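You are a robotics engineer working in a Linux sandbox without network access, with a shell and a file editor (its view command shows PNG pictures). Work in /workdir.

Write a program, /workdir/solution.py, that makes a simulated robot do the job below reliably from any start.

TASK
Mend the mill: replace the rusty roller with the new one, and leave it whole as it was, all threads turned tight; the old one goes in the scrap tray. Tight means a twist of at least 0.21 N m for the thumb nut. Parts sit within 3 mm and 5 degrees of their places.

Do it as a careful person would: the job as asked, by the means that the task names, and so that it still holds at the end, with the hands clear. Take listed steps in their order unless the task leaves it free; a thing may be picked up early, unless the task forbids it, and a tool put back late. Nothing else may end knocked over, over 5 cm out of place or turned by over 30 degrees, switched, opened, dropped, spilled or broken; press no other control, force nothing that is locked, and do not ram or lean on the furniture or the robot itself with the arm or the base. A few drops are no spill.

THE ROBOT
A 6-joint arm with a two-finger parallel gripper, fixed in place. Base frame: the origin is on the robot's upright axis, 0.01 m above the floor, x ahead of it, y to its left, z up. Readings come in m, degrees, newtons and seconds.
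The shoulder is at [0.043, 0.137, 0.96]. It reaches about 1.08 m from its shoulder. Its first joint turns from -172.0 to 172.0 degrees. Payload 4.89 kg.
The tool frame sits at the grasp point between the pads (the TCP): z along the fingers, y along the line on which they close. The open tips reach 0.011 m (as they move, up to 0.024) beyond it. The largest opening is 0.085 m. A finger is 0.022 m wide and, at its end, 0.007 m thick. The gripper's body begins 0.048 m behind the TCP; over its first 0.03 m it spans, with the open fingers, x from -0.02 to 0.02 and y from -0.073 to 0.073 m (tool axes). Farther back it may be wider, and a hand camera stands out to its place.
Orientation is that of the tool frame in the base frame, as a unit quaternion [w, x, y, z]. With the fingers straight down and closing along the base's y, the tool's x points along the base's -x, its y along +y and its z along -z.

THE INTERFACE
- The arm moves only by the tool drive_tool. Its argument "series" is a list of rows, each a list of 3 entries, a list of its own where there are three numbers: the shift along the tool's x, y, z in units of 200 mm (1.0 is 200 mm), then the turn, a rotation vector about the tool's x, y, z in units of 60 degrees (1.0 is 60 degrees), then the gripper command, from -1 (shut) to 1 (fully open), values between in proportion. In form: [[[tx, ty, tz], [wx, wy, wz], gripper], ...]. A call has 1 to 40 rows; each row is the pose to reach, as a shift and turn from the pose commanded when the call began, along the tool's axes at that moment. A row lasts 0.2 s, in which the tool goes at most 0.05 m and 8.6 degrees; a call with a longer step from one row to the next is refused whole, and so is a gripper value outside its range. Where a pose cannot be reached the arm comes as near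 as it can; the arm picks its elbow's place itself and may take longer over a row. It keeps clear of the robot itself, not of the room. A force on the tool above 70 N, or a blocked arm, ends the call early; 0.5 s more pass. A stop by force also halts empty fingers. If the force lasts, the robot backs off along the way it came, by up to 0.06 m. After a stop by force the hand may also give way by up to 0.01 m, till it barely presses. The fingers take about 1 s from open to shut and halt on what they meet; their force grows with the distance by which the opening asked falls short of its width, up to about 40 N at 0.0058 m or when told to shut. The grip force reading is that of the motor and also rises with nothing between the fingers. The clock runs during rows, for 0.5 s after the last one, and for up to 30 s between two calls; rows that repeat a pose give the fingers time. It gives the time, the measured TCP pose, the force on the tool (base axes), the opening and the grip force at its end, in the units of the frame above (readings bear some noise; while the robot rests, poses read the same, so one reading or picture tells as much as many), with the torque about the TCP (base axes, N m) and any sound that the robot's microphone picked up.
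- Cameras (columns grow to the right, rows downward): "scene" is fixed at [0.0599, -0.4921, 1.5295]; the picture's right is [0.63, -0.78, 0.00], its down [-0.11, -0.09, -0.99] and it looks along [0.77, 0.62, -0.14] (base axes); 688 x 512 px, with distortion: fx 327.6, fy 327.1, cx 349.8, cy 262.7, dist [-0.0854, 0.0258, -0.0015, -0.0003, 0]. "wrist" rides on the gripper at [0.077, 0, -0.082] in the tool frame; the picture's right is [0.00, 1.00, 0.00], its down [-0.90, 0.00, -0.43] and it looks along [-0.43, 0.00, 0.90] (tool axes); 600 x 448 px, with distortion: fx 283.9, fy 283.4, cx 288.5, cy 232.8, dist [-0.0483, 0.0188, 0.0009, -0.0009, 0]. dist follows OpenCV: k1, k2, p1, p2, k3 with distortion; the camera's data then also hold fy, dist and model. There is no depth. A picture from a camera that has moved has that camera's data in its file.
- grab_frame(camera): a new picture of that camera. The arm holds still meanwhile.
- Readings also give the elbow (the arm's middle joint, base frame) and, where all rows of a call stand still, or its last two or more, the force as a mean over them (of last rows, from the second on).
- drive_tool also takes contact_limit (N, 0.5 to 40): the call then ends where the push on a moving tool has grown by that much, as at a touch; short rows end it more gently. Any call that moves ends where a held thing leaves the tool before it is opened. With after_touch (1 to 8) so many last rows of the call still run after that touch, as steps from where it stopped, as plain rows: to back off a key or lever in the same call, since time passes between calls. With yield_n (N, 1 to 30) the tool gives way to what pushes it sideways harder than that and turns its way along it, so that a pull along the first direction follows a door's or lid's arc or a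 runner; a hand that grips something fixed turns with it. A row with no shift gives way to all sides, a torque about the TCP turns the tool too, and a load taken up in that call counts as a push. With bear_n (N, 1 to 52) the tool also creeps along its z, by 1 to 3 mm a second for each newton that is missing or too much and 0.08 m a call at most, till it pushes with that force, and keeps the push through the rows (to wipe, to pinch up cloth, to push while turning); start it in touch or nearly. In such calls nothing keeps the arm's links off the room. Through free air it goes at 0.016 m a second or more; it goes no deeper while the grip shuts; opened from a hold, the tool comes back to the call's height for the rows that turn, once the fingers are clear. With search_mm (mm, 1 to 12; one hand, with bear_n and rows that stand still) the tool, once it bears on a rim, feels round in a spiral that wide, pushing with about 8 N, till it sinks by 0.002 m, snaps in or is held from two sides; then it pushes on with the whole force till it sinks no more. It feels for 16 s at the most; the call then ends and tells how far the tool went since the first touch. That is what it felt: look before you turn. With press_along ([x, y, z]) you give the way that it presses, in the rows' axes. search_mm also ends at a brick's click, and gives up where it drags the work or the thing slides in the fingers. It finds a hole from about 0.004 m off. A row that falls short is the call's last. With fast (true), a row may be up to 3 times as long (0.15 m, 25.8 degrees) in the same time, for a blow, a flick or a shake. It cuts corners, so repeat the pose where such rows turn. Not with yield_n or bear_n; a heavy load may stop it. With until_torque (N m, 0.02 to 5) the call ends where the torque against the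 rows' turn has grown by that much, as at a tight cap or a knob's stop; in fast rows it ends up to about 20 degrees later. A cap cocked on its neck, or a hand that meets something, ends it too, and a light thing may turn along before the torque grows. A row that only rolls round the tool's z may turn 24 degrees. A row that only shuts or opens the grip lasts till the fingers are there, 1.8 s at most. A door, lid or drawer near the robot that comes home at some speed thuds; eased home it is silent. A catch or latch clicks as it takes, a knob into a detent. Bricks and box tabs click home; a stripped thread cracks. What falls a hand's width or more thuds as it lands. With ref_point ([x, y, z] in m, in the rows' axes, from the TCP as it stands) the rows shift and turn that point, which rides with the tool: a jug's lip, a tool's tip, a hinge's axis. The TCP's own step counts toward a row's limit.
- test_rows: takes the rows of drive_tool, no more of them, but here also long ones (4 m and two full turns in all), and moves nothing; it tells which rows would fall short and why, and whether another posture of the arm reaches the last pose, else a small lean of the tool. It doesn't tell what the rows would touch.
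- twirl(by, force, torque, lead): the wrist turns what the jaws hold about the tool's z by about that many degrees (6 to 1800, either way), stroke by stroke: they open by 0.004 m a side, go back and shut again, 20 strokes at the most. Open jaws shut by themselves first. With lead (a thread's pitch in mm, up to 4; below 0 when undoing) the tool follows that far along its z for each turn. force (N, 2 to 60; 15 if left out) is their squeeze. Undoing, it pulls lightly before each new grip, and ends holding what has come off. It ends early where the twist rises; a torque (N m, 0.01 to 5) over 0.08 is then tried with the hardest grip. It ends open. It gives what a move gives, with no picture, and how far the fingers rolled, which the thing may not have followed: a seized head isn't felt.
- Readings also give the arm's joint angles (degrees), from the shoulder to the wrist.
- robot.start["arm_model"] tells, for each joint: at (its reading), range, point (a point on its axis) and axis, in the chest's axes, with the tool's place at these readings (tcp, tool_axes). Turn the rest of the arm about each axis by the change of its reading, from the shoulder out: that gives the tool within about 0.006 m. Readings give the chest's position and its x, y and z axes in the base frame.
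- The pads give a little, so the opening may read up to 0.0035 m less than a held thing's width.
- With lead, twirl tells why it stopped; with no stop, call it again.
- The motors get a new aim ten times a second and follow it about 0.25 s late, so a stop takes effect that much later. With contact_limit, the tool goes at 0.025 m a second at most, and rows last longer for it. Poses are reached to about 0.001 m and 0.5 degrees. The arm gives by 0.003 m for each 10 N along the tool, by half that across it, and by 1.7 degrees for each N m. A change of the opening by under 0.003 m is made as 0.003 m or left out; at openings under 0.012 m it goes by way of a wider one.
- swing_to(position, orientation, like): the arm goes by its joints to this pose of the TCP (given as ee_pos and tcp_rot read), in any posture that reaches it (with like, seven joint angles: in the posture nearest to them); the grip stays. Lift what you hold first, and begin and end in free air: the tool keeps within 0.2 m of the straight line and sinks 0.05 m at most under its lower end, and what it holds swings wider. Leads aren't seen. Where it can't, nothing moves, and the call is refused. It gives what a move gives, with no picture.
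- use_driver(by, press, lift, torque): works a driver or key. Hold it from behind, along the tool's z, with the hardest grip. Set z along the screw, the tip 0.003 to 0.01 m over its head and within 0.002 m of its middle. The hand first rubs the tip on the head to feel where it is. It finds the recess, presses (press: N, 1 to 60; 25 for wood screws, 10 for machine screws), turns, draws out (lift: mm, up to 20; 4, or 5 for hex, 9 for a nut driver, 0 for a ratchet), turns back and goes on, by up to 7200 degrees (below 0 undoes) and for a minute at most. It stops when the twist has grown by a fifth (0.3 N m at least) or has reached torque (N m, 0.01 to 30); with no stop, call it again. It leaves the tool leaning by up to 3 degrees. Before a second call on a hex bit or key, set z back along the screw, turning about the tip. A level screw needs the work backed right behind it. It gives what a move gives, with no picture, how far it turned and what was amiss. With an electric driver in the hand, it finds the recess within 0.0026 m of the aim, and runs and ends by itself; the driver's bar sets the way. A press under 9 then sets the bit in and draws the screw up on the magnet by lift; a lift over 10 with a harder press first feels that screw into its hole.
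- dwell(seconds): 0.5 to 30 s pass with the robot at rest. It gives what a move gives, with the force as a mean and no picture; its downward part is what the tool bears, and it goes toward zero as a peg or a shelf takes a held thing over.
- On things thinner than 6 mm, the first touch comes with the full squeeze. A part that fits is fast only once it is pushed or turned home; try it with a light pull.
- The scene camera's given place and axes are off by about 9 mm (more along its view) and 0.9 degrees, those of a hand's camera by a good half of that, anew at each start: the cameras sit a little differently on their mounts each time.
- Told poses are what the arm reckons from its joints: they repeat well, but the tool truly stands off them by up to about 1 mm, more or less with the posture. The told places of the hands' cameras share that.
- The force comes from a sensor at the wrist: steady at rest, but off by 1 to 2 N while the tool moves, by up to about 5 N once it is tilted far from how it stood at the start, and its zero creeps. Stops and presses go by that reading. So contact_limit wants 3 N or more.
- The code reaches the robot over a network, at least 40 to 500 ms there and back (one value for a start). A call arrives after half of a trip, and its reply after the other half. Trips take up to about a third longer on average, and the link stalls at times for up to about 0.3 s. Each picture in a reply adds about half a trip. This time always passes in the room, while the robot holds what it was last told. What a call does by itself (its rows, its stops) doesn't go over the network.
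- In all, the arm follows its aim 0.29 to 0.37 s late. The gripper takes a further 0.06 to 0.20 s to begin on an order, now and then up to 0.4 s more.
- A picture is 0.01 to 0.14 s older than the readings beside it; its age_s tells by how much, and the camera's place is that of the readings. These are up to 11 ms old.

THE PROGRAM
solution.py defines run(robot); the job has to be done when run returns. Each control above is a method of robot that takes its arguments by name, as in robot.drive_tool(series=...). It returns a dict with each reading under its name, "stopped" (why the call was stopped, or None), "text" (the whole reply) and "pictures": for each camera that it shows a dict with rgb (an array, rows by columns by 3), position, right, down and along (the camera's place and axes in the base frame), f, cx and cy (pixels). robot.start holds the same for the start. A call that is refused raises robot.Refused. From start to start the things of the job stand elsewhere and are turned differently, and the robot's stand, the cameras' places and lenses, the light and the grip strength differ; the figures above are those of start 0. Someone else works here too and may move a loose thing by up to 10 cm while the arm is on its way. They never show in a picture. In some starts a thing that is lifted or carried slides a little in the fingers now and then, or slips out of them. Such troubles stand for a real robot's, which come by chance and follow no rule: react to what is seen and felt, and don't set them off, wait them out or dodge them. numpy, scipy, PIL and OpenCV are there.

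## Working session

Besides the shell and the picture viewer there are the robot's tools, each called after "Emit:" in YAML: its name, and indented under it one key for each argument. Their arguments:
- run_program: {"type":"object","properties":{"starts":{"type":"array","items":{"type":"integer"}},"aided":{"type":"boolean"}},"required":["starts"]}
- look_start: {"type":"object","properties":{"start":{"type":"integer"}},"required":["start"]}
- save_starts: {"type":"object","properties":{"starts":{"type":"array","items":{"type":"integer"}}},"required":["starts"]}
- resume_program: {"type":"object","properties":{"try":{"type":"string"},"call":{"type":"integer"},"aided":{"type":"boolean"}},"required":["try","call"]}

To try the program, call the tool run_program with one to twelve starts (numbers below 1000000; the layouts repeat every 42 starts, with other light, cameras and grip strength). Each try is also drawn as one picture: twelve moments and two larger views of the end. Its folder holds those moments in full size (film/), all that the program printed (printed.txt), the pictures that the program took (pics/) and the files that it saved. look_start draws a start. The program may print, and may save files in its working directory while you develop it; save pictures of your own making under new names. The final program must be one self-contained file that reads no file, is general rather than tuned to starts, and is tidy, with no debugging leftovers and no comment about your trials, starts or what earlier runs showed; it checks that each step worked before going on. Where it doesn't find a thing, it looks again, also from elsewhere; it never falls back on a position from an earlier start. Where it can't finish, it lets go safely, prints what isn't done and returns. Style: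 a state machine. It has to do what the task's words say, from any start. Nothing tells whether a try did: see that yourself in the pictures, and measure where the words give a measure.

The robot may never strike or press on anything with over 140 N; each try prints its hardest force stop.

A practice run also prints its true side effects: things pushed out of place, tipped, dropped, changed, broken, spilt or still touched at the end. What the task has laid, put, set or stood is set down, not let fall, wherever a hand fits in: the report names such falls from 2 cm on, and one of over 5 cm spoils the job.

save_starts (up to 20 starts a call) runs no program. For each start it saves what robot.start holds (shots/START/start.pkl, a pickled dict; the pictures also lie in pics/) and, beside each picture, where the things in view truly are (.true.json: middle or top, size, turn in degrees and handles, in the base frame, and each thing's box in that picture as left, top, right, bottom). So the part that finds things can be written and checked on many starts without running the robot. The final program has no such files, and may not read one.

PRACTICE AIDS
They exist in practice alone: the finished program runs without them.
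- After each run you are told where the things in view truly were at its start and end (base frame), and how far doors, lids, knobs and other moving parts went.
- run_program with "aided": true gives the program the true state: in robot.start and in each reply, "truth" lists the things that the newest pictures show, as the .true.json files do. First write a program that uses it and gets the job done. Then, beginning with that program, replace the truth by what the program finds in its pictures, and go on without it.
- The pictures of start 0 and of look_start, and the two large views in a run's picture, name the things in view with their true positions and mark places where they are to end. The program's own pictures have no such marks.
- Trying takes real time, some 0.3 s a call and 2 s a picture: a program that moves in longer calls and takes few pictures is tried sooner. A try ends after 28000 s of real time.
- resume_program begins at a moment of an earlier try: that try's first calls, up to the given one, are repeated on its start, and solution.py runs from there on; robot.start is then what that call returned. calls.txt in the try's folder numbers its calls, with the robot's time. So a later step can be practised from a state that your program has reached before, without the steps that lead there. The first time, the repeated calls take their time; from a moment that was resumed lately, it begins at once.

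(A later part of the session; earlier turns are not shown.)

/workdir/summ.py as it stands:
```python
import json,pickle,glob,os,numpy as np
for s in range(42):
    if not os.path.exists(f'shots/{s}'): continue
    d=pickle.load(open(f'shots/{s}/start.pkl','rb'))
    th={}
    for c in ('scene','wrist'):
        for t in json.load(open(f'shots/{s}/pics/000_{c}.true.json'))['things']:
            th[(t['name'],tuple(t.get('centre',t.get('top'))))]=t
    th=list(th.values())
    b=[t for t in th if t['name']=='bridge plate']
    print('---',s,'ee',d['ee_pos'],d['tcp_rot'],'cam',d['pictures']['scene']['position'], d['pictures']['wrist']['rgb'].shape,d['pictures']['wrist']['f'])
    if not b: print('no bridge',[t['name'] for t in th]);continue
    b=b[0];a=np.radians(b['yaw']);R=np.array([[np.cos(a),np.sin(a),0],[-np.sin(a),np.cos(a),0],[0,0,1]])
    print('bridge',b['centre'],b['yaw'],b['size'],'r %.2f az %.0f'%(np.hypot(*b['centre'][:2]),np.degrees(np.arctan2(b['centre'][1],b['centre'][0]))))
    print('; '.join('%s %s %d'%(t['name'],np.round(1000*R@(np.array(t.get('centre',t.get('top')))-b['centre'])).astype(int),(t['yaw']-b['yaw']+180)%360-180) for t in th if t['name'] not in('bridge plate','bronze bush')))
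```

```bash
cd /workdir; sed -i 's/range(42)/list(range(40,200))/' summ.py; python3 summ.py; for s in 10 18 22 24 26; do python3 -c "
import json
for c in ('scene','wrist'):
  for t in json.load(open('shots/$s/pics/000_%s.true.json'%c))['things']:
    if t['name'] in('roller','scrap tray'): print($s,c,t)
"; done; ls pics runs
```

```text
--- 40 ee [0.1277, 0.4811, 1.1356] [0.0, -0.001, 1.0, 0.001] cam [0.3987 0.6472 1.5381] (448, 600, 3) 283.9
bridge [0.076, 0.703, 0.885] 0.0 [0.21, 0.058, 0.012] r 0.71 az 84
drive roller [  0  17 -42] 15; roller [-34 -17 -52] 0; roller [ 265   73 -110] 167; mill crank [ 10 -23  53] -75; thumb nut [-88   0  13] 0; thumb nut [88 -1 13] 0; rusty roller [ 34 -18 -52] 0; scrap tray [ 354  -51 -131] -6
--- 41 ee [0.1327, 0.5449, 1.1501] [-0.001, 0.0, 1.0, 0.0] cam [ 0.2268 -0.6398  1.3819] (448, 600, 3) 283.9
bridge [0.126, 0.707, 0.88] 1.0 [0.21, 0.058, 0.012] r 0.72 az 80
drive roller [  0  17 -42] 15; roller [-34 -16 -52] 0; roller [ 134 -123 -111] -30; mill crank [ 11 -22  54] -75; thumb nut [-88   1  13] 0; thumb nut [88 -1 13] 0; rusty roller [ 34 -17 -52] 0; scrap tray [ 369  -10 -131] -27
--- 42 ee [0.466, 0.2679, 1.0746] [0.001, 0.0, 1.0, 0.001] cam [0.2273 0.6473 1.3642] (448, 600, 3) 283.9
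bridge [0.626, 0.578, 0.868] -47.0 [0.21, 0.058, 0.012] r 0.85 az 43
drive roller [  0  18 -41] 15; roller [-34 -16 -52] 0; roller [ 115 -117  -67] -149; mill crank [ 11 -22  54] -75; thumb nut [-88   0  13] 0; thumb nut [88  0 13] 0; rusty roller [ 34 -17 -52] 0; scrap tray [ 414   12 -131] -28
--- 43 ee [-0.1994, 0.4856, 1.1006] [0.0, 0.001, 1.0, 0.0] cam [ 0.2162 -0.6385  1.3689] (448, 600, 3) 283.9
bridge [0.08, 0.723, 0.87] 3.0 [0.21, 0.058, 0.012] r 0.73 az 84
drive roller [  1  17 -41] 15; roller [-34 -17 -52] 0; roller [ 98 -94 -67] -139; mill crank [ 11 -23  54] -75; thumb nut [-88   1  13] 0; thumb nut [88 -1 13] 0; rusty roller [ 34 -17 -52] 0; scrap tray [ 343    9 -131] 2
--- 52 ee [0.5837, -0.0451, 1.0897] [0.0, 0.0, 1.0, 0.0] cam [0.2242 0.6413 1.3705] (448, 600, 3) 283.9
bridge [0.526, 0.543, 0.873] -41.0 [0.21, 0.058, 0.012] r 0.76 az 46
drive roller [  0  17 -41] 15; roller [-34 -17 -52] 0; roller [362  10 -94] 116; mill crank [ 10 -23  54] -75; thumb nut [-89   0  13] 0; thumb nut [88  0 13] 0; rusty roller [ 34 -17 -52] 0; scrap tray [ 441    7 -131] -2
--- 60 ee [0.116, 0.4915, 1.1403] [0.0, 0.0, 1.0, 0.0] cam [0.3951 0.6498 1.5312] (448, 600, 3) 283.9
bridge [0.17, 0.712, 0.877] 0.0 [0.21, 0.058, 0.012] r 0.73 az 77
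drive roller [  0  17 -41] 15; roller [-34 -17 -52] 0; roller [ 148  -64 -111] 131; mill crank [ 10 -22  54] -75; thumb nut [-88   0  13] 0; thumb nut [88  0 13] 0; rusty roller [ 34 -17 -52] 0; scrap tray [ 387  -64 -131] -3
--- 64 ee [0.3547, 0.4288, 1.1684] [0.001, 0.001, 1.0, -0.001] cam [ 0.2192 -0.6376  1.3787] (448, 600, 3) 283.9
bridge [0.09, 0.867, 0.876] 5.0 [0.21, 0.058, 0.012] r 0.87 az 84
drive roller [  0  17 -42] 15; roller [-34 -17 -52] 0; roller [135 -32 -89] 41; mill crank [ 11 -22  54] -75; rusty roller [ 35 -17 -52] 0; scrap tray [ 392   -9 -131] 9
--- 66 ee [0.6095, 0.1941, 1.09] [0.0, 0.001, 1.0, 0.0] cam [ 0.0509 -0.4906  1.3753] (448, 600, 3) 283.9
bridge [0.524, 0.498, 0.878] -42.0 [0.21, 0.058, 0.012] r 0.72 az 44
drive roller [  0  16 -41] 15; roller [-34 -17 -52] 0; roller [ 148  -72 -111] -35; mill crank [ 11 -23  54] -75; thumb nut [-88   0  13] 0; thumb nut [88  0 13] 0; rusty roller [ 34 -17 -52] 0; scrap tray [ 380  -50 -131] 24; scrap tray [ 380  -50 -120] 24
--- 68 ee [0.2758, 0.3947, 1.0906] [0.0, 0.0, 1.0, 0.0] cam [0.4009 0.6457 1.5357] (448, 600, 3) 283.9
bridge [0.542, 0.52, 0.882] -38.0 [0.21, 0.058, 0.012] r 0.75 az 44
drive roller [  0  16 -42] 15; roller [-34 -18 -52] 0; roller [ 215 -143 -110] 12; mill crank [ 11 -23  54] -75; thumb nut [-88   0  13] 0; thumb nut [88 -1 13] 0; rusty roller [ 34 -18 -52] 0; scrap tray [ 360   -2 -131] 9
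--- 94 ee [0.2726, 0.4547, 1.1314] [0.0, 0.0, 1.0, 0.0] cam [ 0.0606 -0.4936  1.3813] (448, 600, 3) 283.9
bridge [0.526, 0.543, 0.879] -41.0 [0.21, 0.058, 0.012] r 0.76 az 46
drive roller [  0  17 -42] 15; roller [-34 -17 -53] 0; roller [362  10 -94] 116; mill crank [ 10 -23  53] -75; thumb nut [-89   0  13] 0; thumb nut [88  0 13] 0; rusty roller [ 34 -17 -53] 0; scrap tray [ 441    7 -131] -2
--- 102 ee [0.4263, 0.4236, 1.137] [0.0, 0.0, 1.0, 0.0] cam [ 0.2218 -0.4879  1.381 ] (448, 600, 3) 283.9
bridge [0.17, 0.712, 0.879] 0.0 [0.21, 0.058, 0.012] r 0.73 az 77
drive roller [  0  17 -42] 15; roller [-34 -17 -52] 0; roller [ 148  -64 -111] 131; mill crank [ 10 -22  53] -75; thumb nut [-88   0  13] 0; thumb nut [88  0 13] 0; rusty roller [ 34 -17 -52] 0; scrap tray [ 387  -64 -131] -3
--- 106 ee [0.1997, 0.511, 1.1791] [0.0, 0.0, 1.0, 0.0] cam [ 0.399  -0.4889  1.3687] (448, 600, 3) 283.9
bridge [0.09, 0.867, 0.869] 5.0 [0.21, 0.058, 0.012] r 0.87 az 84
drive roller [  0  17 -41] 15; roller [-34 -17 -52] 0; roller [135 -32 -89] 41; mill crank [ 11 -22  54] -75; thumb nut [-87   1  13] 0; thumb nut [88  0 13] 0; rusty roller [ 35 -17 -52] 0; scrap tray [ 392   -9 -131] 9
--- 108 ee [0.4003, 0.4219, 1.1648] [0.0, 0.001, 1.0, 0.0] cam [ 0.0567 -0.49    1.3802] (448, 600, 3) 283.9
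bridge [0.524, 0.498, 0.879] -42.0 [0.21, 0.058, 0.012] r 0.72 az 44
drive roller [  0  16 -42] 15; roller [-34 -17 -53] 0; roller [ 148  -72 -111] -35; mill crank [ 11 -23  53] -75; thumb nut [-88   0  13] 0; thumb nut [88  0 13] 0; rusty roller [ 34 -17 -53] 0; scrap tray [ 380  -50 -131] 24
--- 110 ee [0.3825, 0.2864, 1.158] [0.0, -0.001, 1.0, 0.0] cam [0.0617 0.6494 1.3671] (448, 600, 3) 283.9
bridge [0.542, 0.52, 0.867] -38.0 [0.21, 0.058, 0.012] r 0.75 az 44
drive roller [  0  16 -42] 15; roller [-34 -18 -53] 0; roller [ 215 -143 -110] 12; mill crank [ 11 -23  53] -75; thumb nut [-88   0  13] 0; thumb nut [88 -1 13] 0; rusty roller [ 34 -18 -53] 0; scrap tray [ 360   -2 -131] 9
10 scene {'name': 'roller', 'centre': [0.489, 0.553, 0.82], 'size': [0.054, 0.054, 0.136], 'yaw': -41.0, 'tilt': 0, 'foot_top_z': [0.752, 0.888], 'box': [226, 385, 260, 433]}
10 scene {'name': 'roller', 'centre': [0.806, 0.313, 0.778], 'size': [0.054, 0.054, 0.136], 'yaw': 75.0, 'tilt': 64, 'foot_top_z': [0.715, 0.842], 'box': [202, 242, 230, 293]}
10 wrist {'name': 'roller', 'centre': [0.489, 0.553, 0.82], 'size': [0.054, 0.054, 0.136], 'yaw': -41.0, 'tilt': 0, 'foot_top_z': [0.752, 0.888], 'box': [299, 255, 324, 303]}
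10 wrist {'name': 'roller', 'centre': [0.806, 0.313, 0.778], 'size': [0.054, 0.054, 0.136], 'yaw': 75.0, 'tilt': 64, 'foot_top_z': [0.715, 0.842], 'box': [193, 348, 230, 397]}
18 scene {'name': 'roller', 'centre': [0.136, 0.695, 0.827], 'size': [0.054, 0.054, 0.136], 'yaw': 0.0, 'tilt': 0, 'foot_top_z': [0.759, 0.895], 'box': [315, 261, 334, 290]}
18 scene {'name': 'roller', 'centre': [0.318, 0.648, 0.768], 'size': [0.054, 0.054, 0.136], 'yaw': 131.0, 'tilt': 86, 'foot_top_z': [0.731, 0.806], 'box': [380, 232, 403, 278]}
18 scene {'name': 'scrap tray', 'top': [0.557, 0.648, 0.748], 'size': [0.1, 0.19], 'yaw': -3.0}
18 wrist {'name': 'roller', 'centre': [0.136, 0.695, 0.827], 'size': [0.054, 0.054, 0.136], 'yaw': 0.0, 'tilt': 0, 'foot_top_z': [0.759, 0.895]}
18 wrist {'name': 'roller', 'centre': [0.318, 0.648, 0.768], 'size': [0.054, 0.054, 0.136], 'yaw': 131.0, 'tilt': 86, 'foot_top_z': [0.731, 0.806], 'box': [350, 339, 392, 369]}
18 wrist {'name': 'scrap tray', 'top': [0.557, 0.648, 0.748], 'size': [0.1, 0.19], 'yaw': -3.0}
22 scene {'name': 'roller', 'centre': [0.058, 0.847, 0.814], 'size': [0.054, 0.054, 0.136], 'yaw': 5.0, 'tilt': 0, 'foot_top_z': [0.746, 0.882], 'box': [344, 199, 356, 228]}
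22 scene {'name': 'roller', 'centre': [0.227, 0.847, 0.778], 'size': [0.054, 0.054, 0.136], 'yaw': 46.0, 'tilt': 55, 'foot_top_z': [0.71, 0.846], 'box': [375, 217, 402, 238]}
22 scene {'name': 'scrap tray', 'top': [0.481, 0.892, 0.735], 'size': [0.1, 0.19], 'yaw': 14.0}
22 wrist {'name': 'roller', 'centre': [0.058, 0.847, 0.814], 'size': [0.054, 0.054, 0.136], 'yaw': 5.0, 'tilt': 0, 'foot_top_z': [0.746, 0.882], 'box': [472, 252, 529, 301]}
22 wrist {'name': 'roller', 'centre': [0.227, 0.847, 0.778], 'size': [0.054, 0.054, 0.136], 'yaw': 46.0, 'tilt': 55, 'foot_top_z': [0.71, 0.846], 'box': [447, 313, 485, 342]}
22 wrist {'name': 'scrap tray', 'top': [0.481, 0.892, 0.735], 'size': [0.1, 0.19], 'yaw': 14.0}
24 scene {'name': 'roller', 'centre': [0.487, 0.508, 0.824], 'size': [0.054, 0.054, 0.136], 'yaw': -42.0, 'tilt': 0, 'foot_top_z': [0.756, 0.892], 'box': [154, 207, 175, 240]}
24 scene {'name': 'roller', 'centre': [0.586, 0.345, 0.766], 'size': [0.054, 0.054, 0.136], 'yaw': -77.0, 'tilt': 86, 'foot_top_z': [0.723, 0.809], 'box': [204, 230, 231, 251]}
24 scene {'name': 'scrap tray', 'top': [0.773, 0.206, 0.745], 'size': [0.1, 0.19], 'yaw': -18.0}
24 wrist {'name': 'roller', 'centre': [0.487, 0.508, 0.824], 'size': [0.054, 0.054, 0.136], 'yaw': -42.0, 'tilt': 0, 'foot_top_z': [0.756, 0.892], 'box': [383, 163, 429, 200]}
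24 wrist {'name': 'roller', 'centre': [0.586, 0.345, 0.766], 'size': [0.054, 0.054, 0.136], 'yaw': -77.0, 'tilt': 86, 'foot_top_z': [0.723, 0.809], 'box': [279, 191, 315, 256]}
24 wrist {'name': 'scrap tray', 'top': [0.773, 0.206, 0.745], 'size': [0.1, 0.19], 'yaw': -18.0}
26 scene {'name': 'roller', 'centre': [0.504, 0.528, 0.83], 'size': [0.054, 0.054, 0.136], 'yaw': -38.0, 'tilt': 0, 'foot_top_z': [0.762, 0.897], 'box': [288, 393, 304, 428]}
26 scene {'name': 'roller', 'centre': [0.624, 0.275, 0.772], 'size': [0.054, 0.054, 0.136], 'yaw': -26.0, 'tilt': 85, 'foot_top_z': [0.731, 0.812], 'box': [330, 345, 370, 362]}
26 scene {'name': 'scrap tray', 'top': [0.824, 0.297, 0.751], 'size': [0.1, 0.19], 'yaw': -29.0}
26 wrist {'name': 'roller', 'centre': [0.504, 0.528, 0.83], 'size': [0.054, 0.054, 0.136], 'yaw': -38.0, 'tilt': 0, 'foot_top_z': [0.762, 0.897]}
26 wrist {'name': 'roller', 'centre': [0.624, 0.275, 0.772], 'size': [0.054, 0.054, 0.136], 'yaw': -26.0, 'tilt': 85, 'foot_top_z': [0.731, 0.812], 'box': [391, 179, 454, 237]}
26 wrist {'name': 'scrap tray', 'top': [0.824, 0.297, 0.751], 'size': [0.1, 0.19], 'yaw': -29.0}
pics:

runs:
002_start1
```

```bash
mkdir -p /workdir/dev; cd /workdir; cat > dev/base.py <<'E'
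import pickle
import numpy as np
import cv2
from scipy.spatial.transform import Rotation as Rot


def unit(v):
    v = np.asarray(v, float)
    return v / np.linalg.norm(v)


def rz(deg):
    return Rot.from_euler('z', deg, degrees=True).as_matrix()


def down(yaw, pitch=0.0):
    """Fingers down, the camera looking towards heading yaw; pitch swings the fingers towards the heading."""
    return rz(yaw) @ Rot.from_euler('y', -pitch, degrees=True).as_matrix() @ np.diag([-1.0, 1, -1])


def quat(R):
    x, y, z, w = Rot.from_matrix(R).as_quat()
    return [float(w), float(x), float(y), float(z)]


class Arm:
    def __init__(self, robot):
        self.r = robot
        self.grip = 1.0
        self.take(robot.start)
        self.p, self.R = self.mp.copy(), self.mR.copy()
        self.n = 0

    def take(self, rep):
        self.last = rep
        self.mp = np.array(rep['ee_pos'], float)
        w, x, y, z = rep['tcp_rot']
        self.mR = Rot.from_quat([x, y, z, w]).as_matrix()
        return rep

    def sync(self):
        self.p, self.R = self.mp.copy(), self.mR.copy()

    def rows(self, poses, grip=None, **kw):
        if grip is not None:
            self.grip = float(np.clip(grip / 0.085 * 2 - 1, -1, 1))
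        s = [[(self.R.T @ (p - self.p) / 0.2).tolist(),
              (Rot.from_matrix(self.R.T @ R).as_rotvec(degrees=True) / 60).tolist(), self.grip] for p, R in poses]
        rep = self.take(self.r.drive_tool(series=s, **kw))
        if rep['stopped'] or 'bear_n' in kw or 'yield_n' in kw:
            self.sync()
        else:
            self.p, self.R = np.array(poses[-1][0]), poses[-1][1]
        return rep

    def move(self, p=None, R=None, step=0.04, turn=8.0, grip=None, hold=0, **kw):
        p = self.p if p is None else np.array(p, float)
        R = self.R if R is None else R
        rv = Rot.from_matrix(self.R.T @ R).as_rotvec()
        n = max(1, int(np.ceil(max(np.linalg.norm(p - self.p) / step, np.degrees(np.linalg.norm(rv)) / turn))))
        ps = [(self.p + (p - self.p) * k / n, self.R @ Rot.from_rotvec(rv * k / n).as_matrix()) for k in range(1, n + 1)]
        ps += [ps[-1]] * hold
        for i in range(0, len(ps), 40):
            rep = self.rows(ps[i:i + 40], grip, **kw)
            if rep['stopped']:
                break
        return rep

    def shot(self, cam='wrist', tag=''):
        rep = self.r.grab_frame(camera=cam)
        pic = dict(rep['pictures'][cam])
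        pic['tool'] = (self.mp.copy(), self.mR.copy())
        pic['truth'] = rep.get('truth')
        pickle.dump(pic, open('shot_%03d%s.pkl' % (self.n, tag), 'wb'))
        self.n += 1
        return pic

    def look(self, target, dist, yaw, pitch=0.0):
        R = down(yaw, pitch)
        cam = np.array(target) - dist * (R @ unit([-0.43, 0, 0.9]))
        return self.move(cam - R @ np.array([0.077, 0, -0.082]), R)
E
cat > dev/ex1.py <<'E'

def run(robot):
    a = Arm(robot)
    T = robot.start['truth']
    print(type(T), T[:1] if isinstance(T, list) else T.keys())
    b = [t for t in T if t['name'] == 'bridge plate'][0]
    c = np.array(b['centre']); yaw = b['yaw']; M = rz(yaw)
    def W(x, y, z): return c + M @ np.array([x, y, z]) / 1000
    r = a.look(W(0, 0, 0), 0.35, yaw + 90, 0); print(r['text']); print(r.keys(), r['pictures'].keys())
    a.shot()
    r = a.look(W(0, 300, 0), 0.28, yaw + 90, 15); print(r['text']); a.shot()
    r = a.look(W(0, 0, 0), 0.35, yaw + 90, 0)
    r = a.look(W(0, 0, 0), 0.25, yaw + 90, -25); print(r['text']); a.shot()
    r = a.look(W(0, 0, 0), 0.28, yaw + 90, 10);
    r = a.look(W(0, 0, -20), 0.25, yaw + 90, 35); print(r['text']); a.shot()
    r = a.look(W(0, 0, 0), 0.33, yaw + 90, 10);
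    r = a.look(W(0, 0, 0), 0.33, yaw + 180, 10);
    r = a.look(W(30, 0, 0), 0.2, yaw + 180, 30); print(r['text']); a.shot()
    r = a.look(W(0, 0, 0), 0.33, yaw + 180, 10);
    r = a.look(W(200, 0, -130), 0.45, yaw + 90, -20); print(r['text']); a.shot()
    r = a.look(W(0, 0, 0), 0.33, yaw, 10);
    r = a.look(W(-30, 0, 0), 0.18, yaw, 45); print(r['text']); a.shot()
    print(robot.grab_frame(camera='wrist')['text'])
E
cat dev/base.py dev/ex1.py > solution.py
```

```text
(no output)
```

Emit:
run_program:
  starts: [1]
  aided: true

```text
start 1: the program ran to its end; ended at 31 s after 21 calls; force stops 0; side effects: none; picture: runs/005_start1/film.png
truly, at the start (base frame, m): drive roller middle [0.08, 0.74, 0.836], turned 18.0 degrees; roller middle [0.047, 0.704, 0.825], turned 3.0 degrees; roller middle [0.183, 0.634, 0.81], turned -136.0 degrees; bridge plate middle [0.08, 0.723, 0.877], turned 3.0 degrees; bronze bush middle [0.047, 0.704, 0.882], turned 3.0 degrees; bronze bush middle [0.115, 0.708, 0.882], turned 3.0 degrees; mill crank middle [0.092, 0.701, 0.931], turned -72.0 degrees; thumb nut middle [-0.008, 0.719, 0.89], turned 3.0 degrees; thumb nut middle [0.168, 0.727, 0.89], turned 3.0 degrees; rusty roller middle [0.115, 0.708, 0.825], turned 3.0 degrees; scrap tray top [0.422, 0.75, 0.746], turned 5.0 degrees
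truly, at the end (base frame, m): drive roller middle [0.08, 0.74, 0.836], turned 18.0 degrees; roller middle [0.047, 0.704, 0.825], turned 3.0 degrees; roller middle [0.183, 0.634, 0.81], turned -136.0 degrees; bridge plate middle [0.08, 0.723, 0.877], turned 3.0 degrees; bronze bush middle [0.08, 0.74, 0.882], turned 3.0 degrees; bronze bush middle [0.047, 0.704, 0.882], turned 3.0 degrees; bronze bush middle [0.115, 0.708, 0.882], turned 3.0 degrees; mill crank middle [0.092, 0.701, 0.931], turned -72.0 degrees; thumb nut middle [-0.008, 0.719, 0.89], turned 3.0 degrees; thumb nut middle [0.168, 0.727, 0.89], turned 3.0 degrees; rusty roller middle [0.115, 0.708, 0.825], turned 3.0 degrees; scrap tray top [0.422, 0.75, 0.746], turned 5.0 degrees; leaflet middle [-0.159, 0.953, 0.875], turned -12.0 degrees
[0.0, 1.0, 0.0], [0.0, 0.0, 1.0]]
clock: 10.3
ee_pos: [0.0778, 0.7526, 1.0222]
tcp_rot: [0.146, 0.708, -0.674, 0.153]
contact_force: [-1.6, 0.2, -0.2]
torque: [-0.06, -0.22, 0.08]
gripper_width: 0.0852
gripper_force: 0.0
joint angles: [80.1, 65.9, 0.0, 1.8, 43.8, 95.3, -11.7]
elbow: [0.1199, 0.383, 1.1338]
out of reach, approached as far as the arm can: row 4 (row 4: joint 3 at its end (1 is at the shoulder); short by 0.003 m and 1.0 degrees)
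joints allow a turn about the tool's z of: [180.0, -160.0]
chest position: [0.0, 0.0001, 0.9602]
chest axes: [[1.0, 0.0, 0.0], [0.0, 1.0, 0.0], [0.0, 0.0, 1.0]]
clock: 14.1
ee_pos: [0.0859, 0.6127, 0.9572]
tcp_rot: [-0.211, 0.689, -0.656, -0.222]
contact_force: [2.2, 0.5, 2.1]
torque: [-0.25, 0.28, 0.24]
gripper_width: 0.0852
gripper_force: 0.1
joint angles: [69.5, 12.5, 0.0, 122.3, 168.2, 76.6, -19.3]
elbow: [0.086, 0.089, 1.3753]
joints allow a turn about the tool's z of: [190.0, -150.0]
chest position: [0.0, 0.0001, 0.9602]
chest axes: [[1.0, 0.0, 0.0], [0.0, 1.0, 0.0], [0.0, 0.0, 1.0]]
clock: 20.6
ee_pos: [0.167, 0.7248, 0.9588]
tcp_rot: [0.002, 0.966, 0.027, -0.257]
contact_force: [1.1, 0.8, 0.3]
torque: [-0.08, 0.15, 0.09]
gripper_width: 0.0852
gripper_force: 0.0
joint angles: [62.6, 40.1, 0.0, 63.1, 87.5, 64.3, -124.3]
elbow: [0.18, 0.2459, 1.2849]
joints allow a turn about the tool's z of: [300.0, -50.0]
chest position: [0.0001, 0.0002, 0.9602]
chest axes: [[1.0, 0.0, 0.0], [0.0, 1.0, -0.0001], [0.0, 0.0001, 1.0]]
clock: 25.5
ee_pos: [0.2713, 0.7293, 1.0904]
tcp_rot: [0.105, 0.761, -0.631, 0.107]
contact_force: [-1.1, -0.5, -0.2]
torque: [0.02, -0.16, 0.04]
gripper_width: 0.0852
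gripper_force: 0.1
joint angles: [66.4, 60.7, 0.0, 2.1, 47.6, 98.4, -33.2]
elbow: [0.202, 0.3418, 1.168]
out of reach, approached as far as the arm can: row 12 (row 12: joint 3 at its end (1 is at the shoulder); short by 0.009 m and 8.0 degrees)
joints allow a turn about the tool's z of: [200.0, -140.0]
chest position: [0.0, 0.0001, 0.9602]
chest axes: [[1.0, 0.0, 0.0], [0.0, 1.0, 0.0], [0.0, 0.0, 1.0]]
clock: 30.7
ee_pos: [-0.0174, 0.683, 0.9415]
tcp_rot: [0.367, -0.076, 0.926, 0.055]
contact_force: [1.6, 0.7, 2.6]
torque: [-0.17, 0.33, -0.02]
gripper_width: 0.0852
gripper_force: 0.0
joint angles: [99.1, 34.2, 0.0, 86.7, 124.6, 133.4, 88.3]
elbow: [0.015, 0.2351, 1.3119]
joints allow a turn about the tool's z of: [80.0, -260.0]
chest position: [0.0, 0.0001, 0.9602]
chest axes: [[1.0, 0.0, 0.0], [0.0, 1.0, 0.0], [0.0, 0.0, 1.0]]
taken
```

```bash
cd /workdir/runs/005_start1; ls . pics film; head -30 printed.txt | cut -c1-400; cat calls.txt | cut -c1-200
```

```text
.:
calls.txt
film
film.png
pics
printed.txt
shot_000.pkl
shot_001.pkl
shot_002.pkl
shot_003.pkl
shot_004.pkl
shot_005.pkl
shot_006.pkl
solution.py

film:
00_0s.png
01_6s.png
02_6s.png
03_12s.png
04_12s.png
05_19s.png
06_19s.png
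07_26s.png
08_26s.png
09_31s.png
10_31s.png
11_31s.png

pics:
000_scene.json
000_scene.png
000_wrist.json
000_wrist.png
002_wrist.json
002_wrist.png
005_wrist.json
005_wrist.png
008_wrist.json
008_wrist.png
012_wrist.json
012_wrist.png
017_wrist.json
017_wrist.png
021_wrist.json
021_wrist.png
025_wrist.json
025_wrist.png
026_wrist.json
026_wrist.png
<class 'list'> [{'name': 'drive roller', 'centre': [0.08, 0.74, 0.836], 'size': [0.054, 0.054, 0.157], 'yaw': 18.0, 'tilt': 0, 'foot_top_z': [0.757, 0.914]}]
clock: 3.2
ee_pos: [0.0841, 0.6491, 1.11]
tcp_rot: [0.0, 0.725, -0.688, 0.001]
contact_force: [-0.7, 0.1, 0.5]
torque: [-0.03, -0.11, 0.01]
gripper_width: 0.0852
gripper_force: 0.1
joint angles: [76.0, 19.9, 0.0, 71.2, 91.0, 90.1, -16.9]
elbow: [0.088, 0.1418, 1.3602]
joints allow a turn about the tool's z of: [190.0, -150.0]
chest position: [0.0, 0.0001, 0.9602]
chest axes: [[1.0, -0.0001, 0.0], [0.0001, 1.0, 0.0], [0.0, 0.0, 1.0]]
dict_keys(['stopped', 'text', 'clock', 'ee_pos', 'tcp_rot', 'contact_force', 'torque', 'gripper_width', 'gripper_force', 'joint angles', 'elbow', "joints allow a turn about the tool's z of", 'chest position', 'chest axes', 'truth', 'pictures']) dict_keys([])
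clock: 5.9
ee_pos: [0.069, 0.9356, 1.03]
tcp_rot: [-0.09, 0.718, -0.684, -0.094]
contact_force: [0.5, -0.1, 1.2]
torque: [-0.03, 0.09, 0.04]
gripper_width: 0.0852
gripper_force: 0.1
joint angles: [80.4, 66.6, 0.0, 7.1, 88.3, 86.8, -12.0]
elbow: [0.1178, 0.386, 1.1288]
joints allow a turn about the tool's z of: [180.0, -160.0]
chest position: [0.0, 0.0001, 0.9602]
chest axes: [[1.0, 0.0, 0.0], [0.0, 1.0, 0.0], [0.0, 0.0, 1.0]]
clock: 10.3
ee_pos: [0.0778, 0.7526, 1.0222]
tcp_rot: [0.146, 0.708, -0.674, 0.153]
contact_force: [-1.6, 0.2, -0.2]
1 3.2 s drive_tool
2 3.3 s grab_frame
3 5.9 s drive_tool
4 6.0 s grab_frame
5 8.4 s drive_tool
6 10.3 s drive_tool
7 10.4 s grab_frame
8 12.4 s drive_tool
9 14.1 s drive_tool
10 14.2 s grab_frame
11 15.8 s drive_tool
12 19.0 s drive_tool
13 20.6 s drive_tool
14 20.7 s grab_frame
15 22.3 s drive_tool
16 25.5 s drive_tool
17 25.6 s grab_frame
18 28.9 s drive_tool
19 30.7 s drive_tool
20 30.8 s grab_frame
21 30.9 s grab_frame
```

View /workdir/runs/005_start1/film.png

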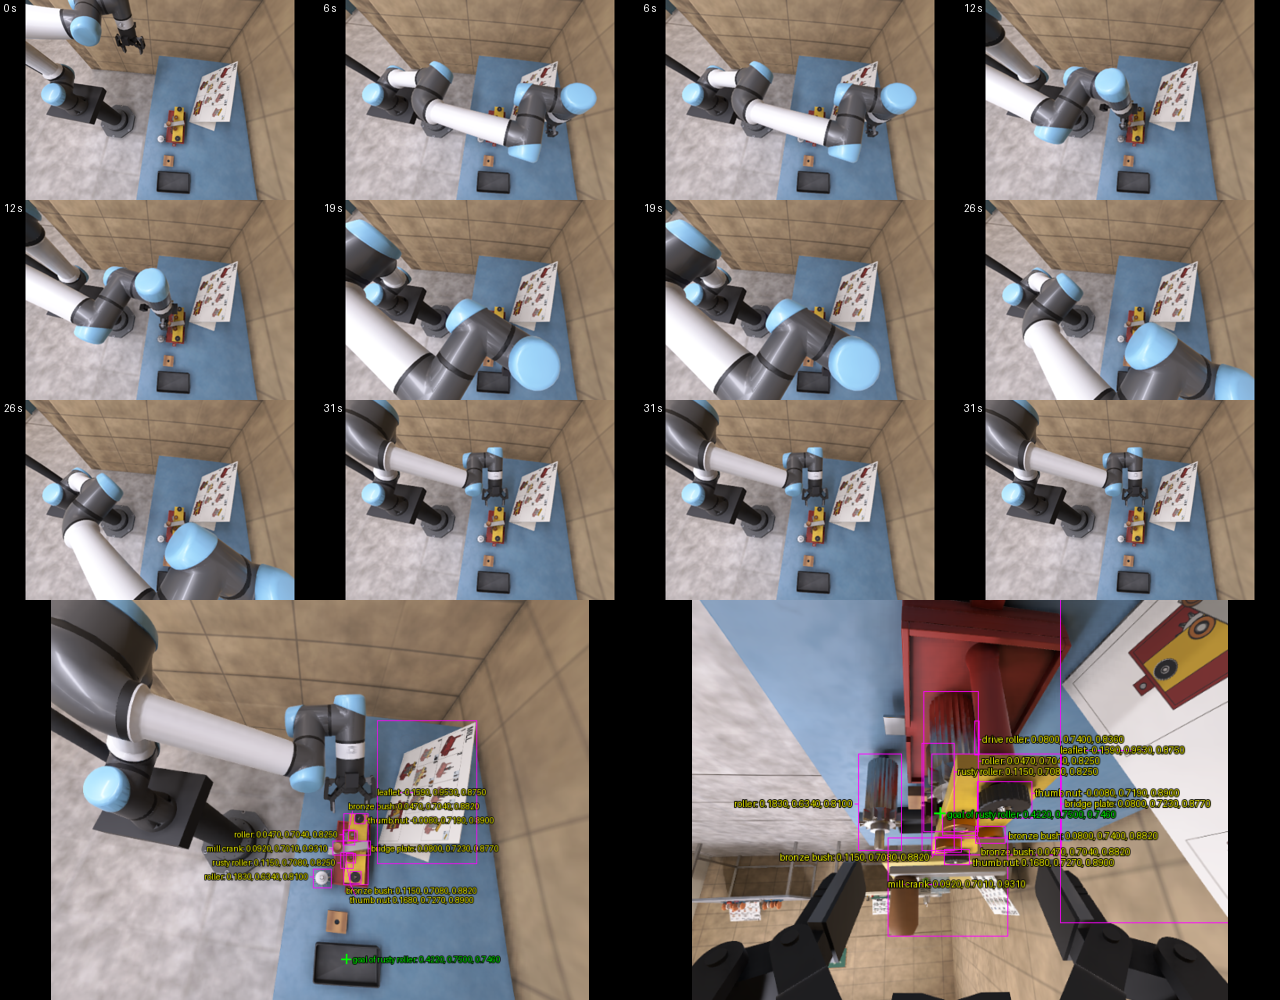

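```bash
cd /workdir; cat > dev/mont.py <<'E'
import sys,cv2,numpy as np
# mont.py out cols scale file[:x0,y0,x1,y1] ...
out,cols,sc=sys.argv[1],int(sys.argv[2]),float(sys.argv[3])
ims=[]
for f in sys.argv[4:]:
    p=f.split(':'); im=cv2.imread(p[0])
    if len(p)>1:
        x0,y0,x1,y1=map(int,p[1].split(',')); im=im[y0:y1,x0:x1]
    im=cv2.resize(im,None,fx=sc,fy=sc,interpolation=cv2.INTER_CUBIC if sc>1 else cv2.INTER_AREA)
    q=p[0].split('/')
    cv2.putText(im,(q[-3].split('_')[-1]+' ' if len(q)>2 else '')+q[-1][:-4],(3,12),0,0.42,(0,255,0),1)
    ims.append(im)
h=max(i.shape[0] for i in ims);w=max(i.shape[1] for i in ims)
rows=-(-len(ims)//cols);M=np.zeros((rows*h,cols*w,3),np.uint8)
for k,i in enumerate(ims): M[k//cols*h:k//cols*h+i.shape[0],k%cols*w:k%cols*w+i.shape[1]]=i
cv2.imwrite(out,M)
E
P=runs/005_start1/pics; python3 dev/mont.py /tmp/a.png 1 2 $P/005_wrist.png; python3 dev/mont.py /tmp/b.png 2 1.2 $P/002_wrist.png $P/008_wrist.png $P/012_wrist.png $P/017_wrist.png
```

```text
(no output)
```

View /tmp/a.png

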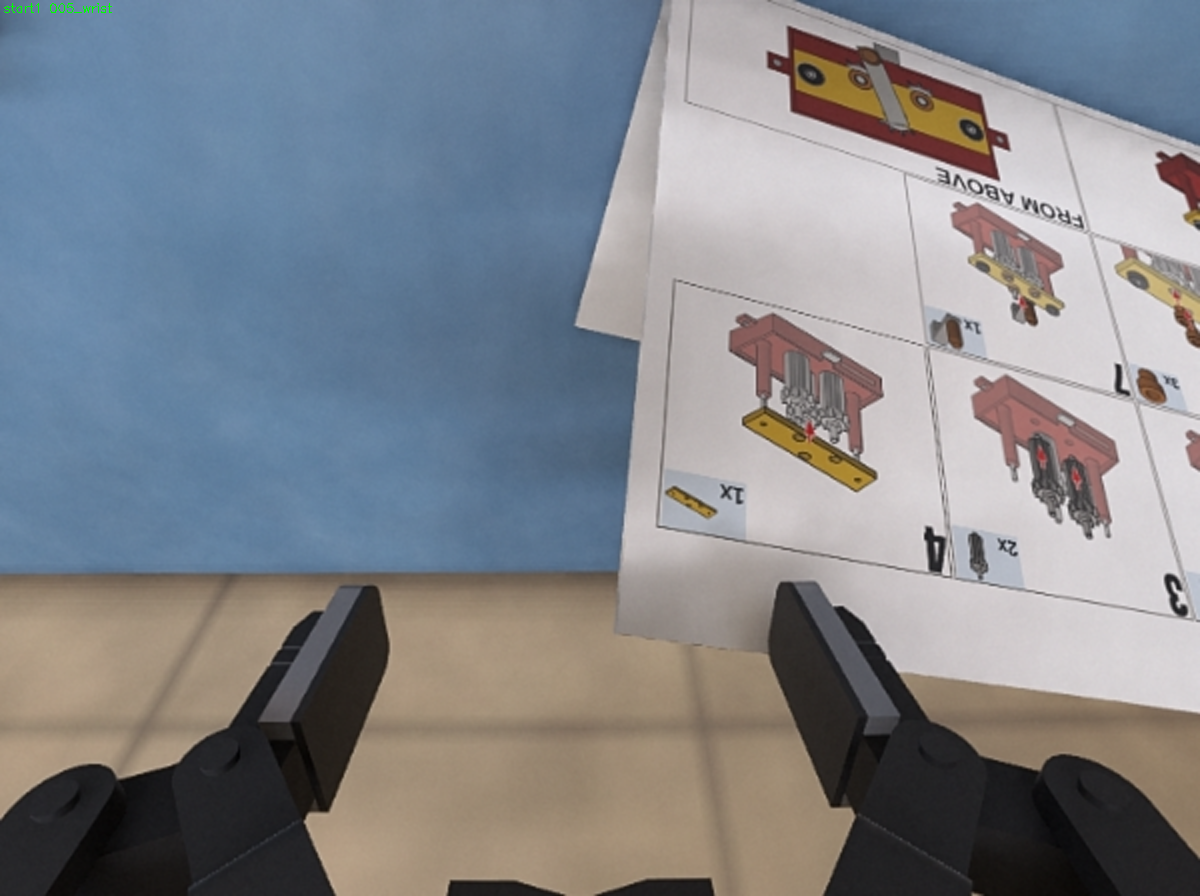

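View /tmp/b.png

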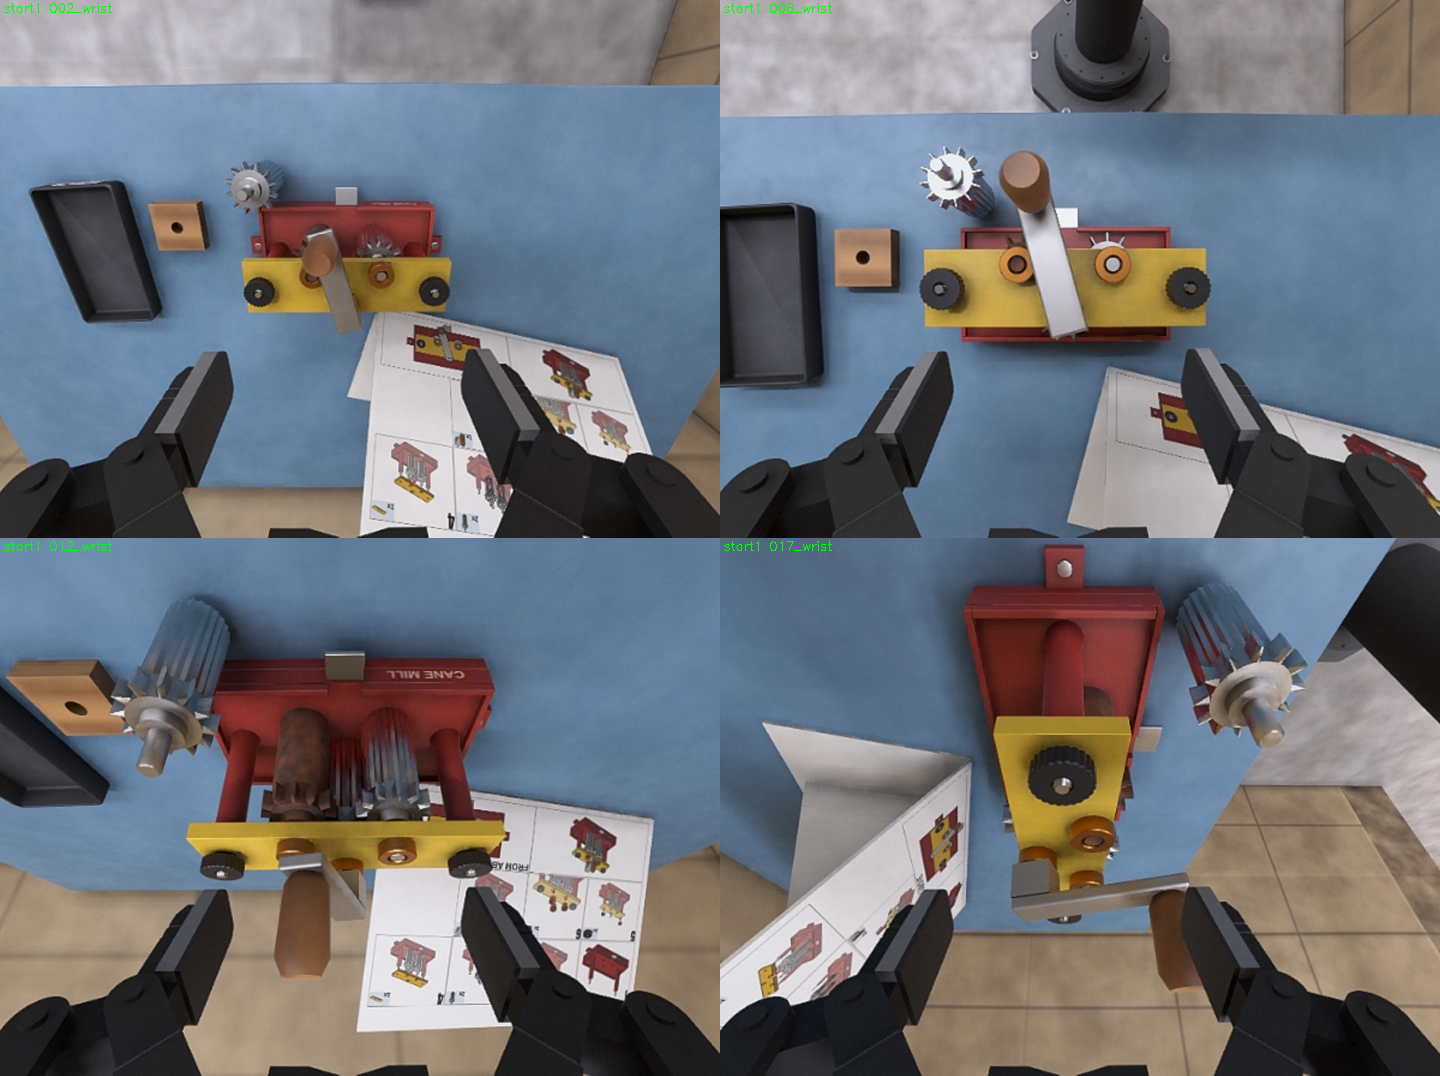

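```bash
cd /workdir; cat > dev/ex2.py <<'E'

def run(robot):
    a = Arm(robot)
    c = np.array([0.080,0.723,0.877]); yaw = 2.9; M = rz(yaw)
    def W(x, y, z): return c + M @ np.array([x, y, z]) / 1000
    def P(r): print(r['clock'], np.round(M.T@(a.mp-c)*1000,1), r['contact_force'], r['torque'], r['gripper_width'], r['gripper_force'], r['stopped'], [l for l in r['text'].split('\n') if 'reach' in l or 'sound' in l])
    P(a.look(W(0, 0, 0), 0.35, yaw + 90, 0))
    P(a.look([-0.13, 0.94, 0.87], 0.27, 80, 25)); a.shot()
    P(a.look(W(0, 0, 0), 0.35, yaw + 90, 0))
    P(a.look(W(0, 0, 30), 0.25, yaw + 15, 30))
    P(a.look(W(0, 0, 30), 0.18, yaw + 15, 60)); a.shot()
    P(a.look(W(0, 0, 30), 0.3, yaw + 15, 30))
    for y in (0, 90, 180, 250):
        P(a.move(W(0,0,130), down(yaw+y))); a.shot()
    P(a.move(W(0,0,130), down(yaw+90)))
    P(a.look(W(98,-94,-30), 0.3, yaw + 45, 20))
    P(a.look(W(98,-94,-40), 0.19, yaw + 10, 58)); a.shot()
E
cat dev/base.py dev/ex2.py > solution.py
```

```text
(no output)
```

Emit:
run_program:
  starts: [1]
  aided: true

```text
start 1: the program ran to its end; ended at 39 s after 20 calls; force stops 0; side effects: none; picture: runs/006_start1/film.png
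truly, at the start (base frame, m): drive roller middle [0.08, 0.74, 0.836], turned 18.0 degrees; roller middle [0.047, 0.704, 0.825], turned 3.0 degrees; roller middle [0.183, 0.634, 0.81], turned -136.0 degrees; bridge plate middle [0.08, 0.723, 0.877], turned 3.0 degrees; bronze bush middle [0.047, 0.704, 0.882], turned 3.0 degrees; bronze bush middle [0.115, 0.708, 0.882], turned 3.0 degrees; mill crank middle [0.092, 0.701, 0.931], turned -72.0 degrees; thumb nut middle [-0.008, 0.719, 0.89], turned 3.0 degrees; thumb nut middle [0.168, 0.727, 0.89], turned 3.0 degrees; rusty roller middle [0.115, 0.708, 0.825], turned 3.0 degrees; scrap tray top [0.422, 0.75, 0.746], turned 5.0 degrees
truly, at the end (base frame, m): drive roller middle [0.08, 0.74, 0.836], turned 18.0 degrees; roller middle [0.047, 0.704, 0.825], turned 3.0 degrees; roller middle [0.183, 0.634, 0.81], turned -136.0 degrees; bridge plate middle [0.08, 0.723, 0.877], turned 3.0 degrees; bronze bush middle [0.08, 0.74, 0.882], turned 3.0 degrees; bronze bush middle [0.047, 0.704, 0.882], turned 3.0 degrees; bronze bush middle [0.115, 0.708, 0.882], turned 3.0 degrees; mill crank middle [0.092, 0.701, 0.931], turned -72.0 degrees; thumb nut middle [-0.008, 0.719, 0.89], turned 3.0 degrees; thumb nut middle [0.168, 0.727, 0.89], turned 3.0 degrees; rusty roller middle [0.115, 0.708, 0.825], turned 3.0 degrees; scrap tray top [0.422, 0.75, 0.746], turned 5.0 degrees; scrap tray middle [0.422, 0.75, 0.757], turned 5.0 degrees; leaflet middle [-0.159, 0.953, 0.875], turned -12.0 degrees
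3.2 [  0.4 -74.  233. ] [-0.5, 0.1, 0.4] [-0.03, -0.08, 0.01] 0.0852 0.1 None []
5.6 [-222.5  125.4  122.2] [2.8, -0.5, 1.6] [-0.03, 0.39, 0.2] 0.0852 0.1 None []
8.1 [ -0.7 -74.8 233.5] [-0.2, 0.4, -0.4] [-0.08, -0.04, 0.0] 0.0852 0.1 None []
10.9 [-95.  -25.9 139.4] [1.7, -0.1, 1.4] [-0.03, 0.25, 0.04] 0.0852 0.1 None []
12.6 [-70.5 -19.2  75.8] [2.4, -0.8, 2.2] [-0.06, 0.35, 0.2] 0.0852 0.0 None ["out of reach, approached as far as the arm can: row 4 (row 4: the arm would meet the robot's body; short by 0.007 m and 3.0 degrees)"]
14.3 [-133.4  -36.2  177.4] [0.9, 0.0, 1.2] [-0.04, 0.16, 0.02] 0.0852 0.0 None []
17.0 [ -0.6  -0.2 133.1] [0.2, -0.5, -0.4] [0.06, 0.01, 0.0] 0.0852 0.1 None []
21.3 [ -0.4  -0.2 133. ] [-0.1, 0.5, -0.2] [-0.08, 0.0, -0.01] 0.0852 0.1 None []
24.6 [ -0.2  -0.3 133. ] [-0.3, 0.1, 0.0] [-0.01, -0.05, 0.01] 0.0852 0.1 None []
28.3 [ -0.3  -0.3 133.1] [-0.1, -0.2, 0.5] [0.03, 0.0, 0.0] 0.0852 0.0 None []
34.4 [ 1.000e-01 -0.000e+00  1.328e+02] [-0.4, 0.3, -0.4] [-0.04, -0.05, 0.01] 0.0852 0.1 None []
36.7 [  18.  -175.1  133.9] [1.1, 0.7, 1.1] [-0.13, 0.18, 0.03] 0.0852 0.1 None []
38.9 [  13.8 -109.3    6.9] [1.9, 0.4, 3.4] [-0.16, 0.47, 0.02] 0.0852 0.0 None []
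```

```bash
cd /workdir; P=runs/006_start1/pics; ls $P/*.png | tr '\n' ' '; python3 - <<'E'
import cv2,glob,numpy as np
fs=sorted(glob.glob('/workdir/runs/006_start1/pics/*_wrist.png'))[1:]
im=[cv2.imread(f) for f in fs]
cv2.imwrite('/tmp/a.png',cv2.resize(cv2.rotate(im[0],cv2.ROTATE_180)[60:400,80:540],None,fx=2.8,fy=2.8,interpolation=cv2.INTER_CUBIC))
cv2.imwrite('/tmp/b.png',cv2.resize(np.hstack([cv2.rotate(im[k],cv2.ROTATE_180)[60:448,170:470] for k in (1,6)]),None,fx=2.5,fy=2.5,interpolation=cv2.INTER_CUBIC))
E
```

```text
runs/006_start1/pics/000_scene.png runs/006_start1/pics/000_wrist.png runs/006_start1/pics/004_wrist.png runs/006_start1/pics/009_wrist.png runs/006_start1/pics/013_wrist.png runs/006_start1/pics/015_wrist.png runs/006_start1/pics/018_wrist.png runs/006_start1/pics/020_wrist.png runs/006_start1/pics/025_wrist.png 
```

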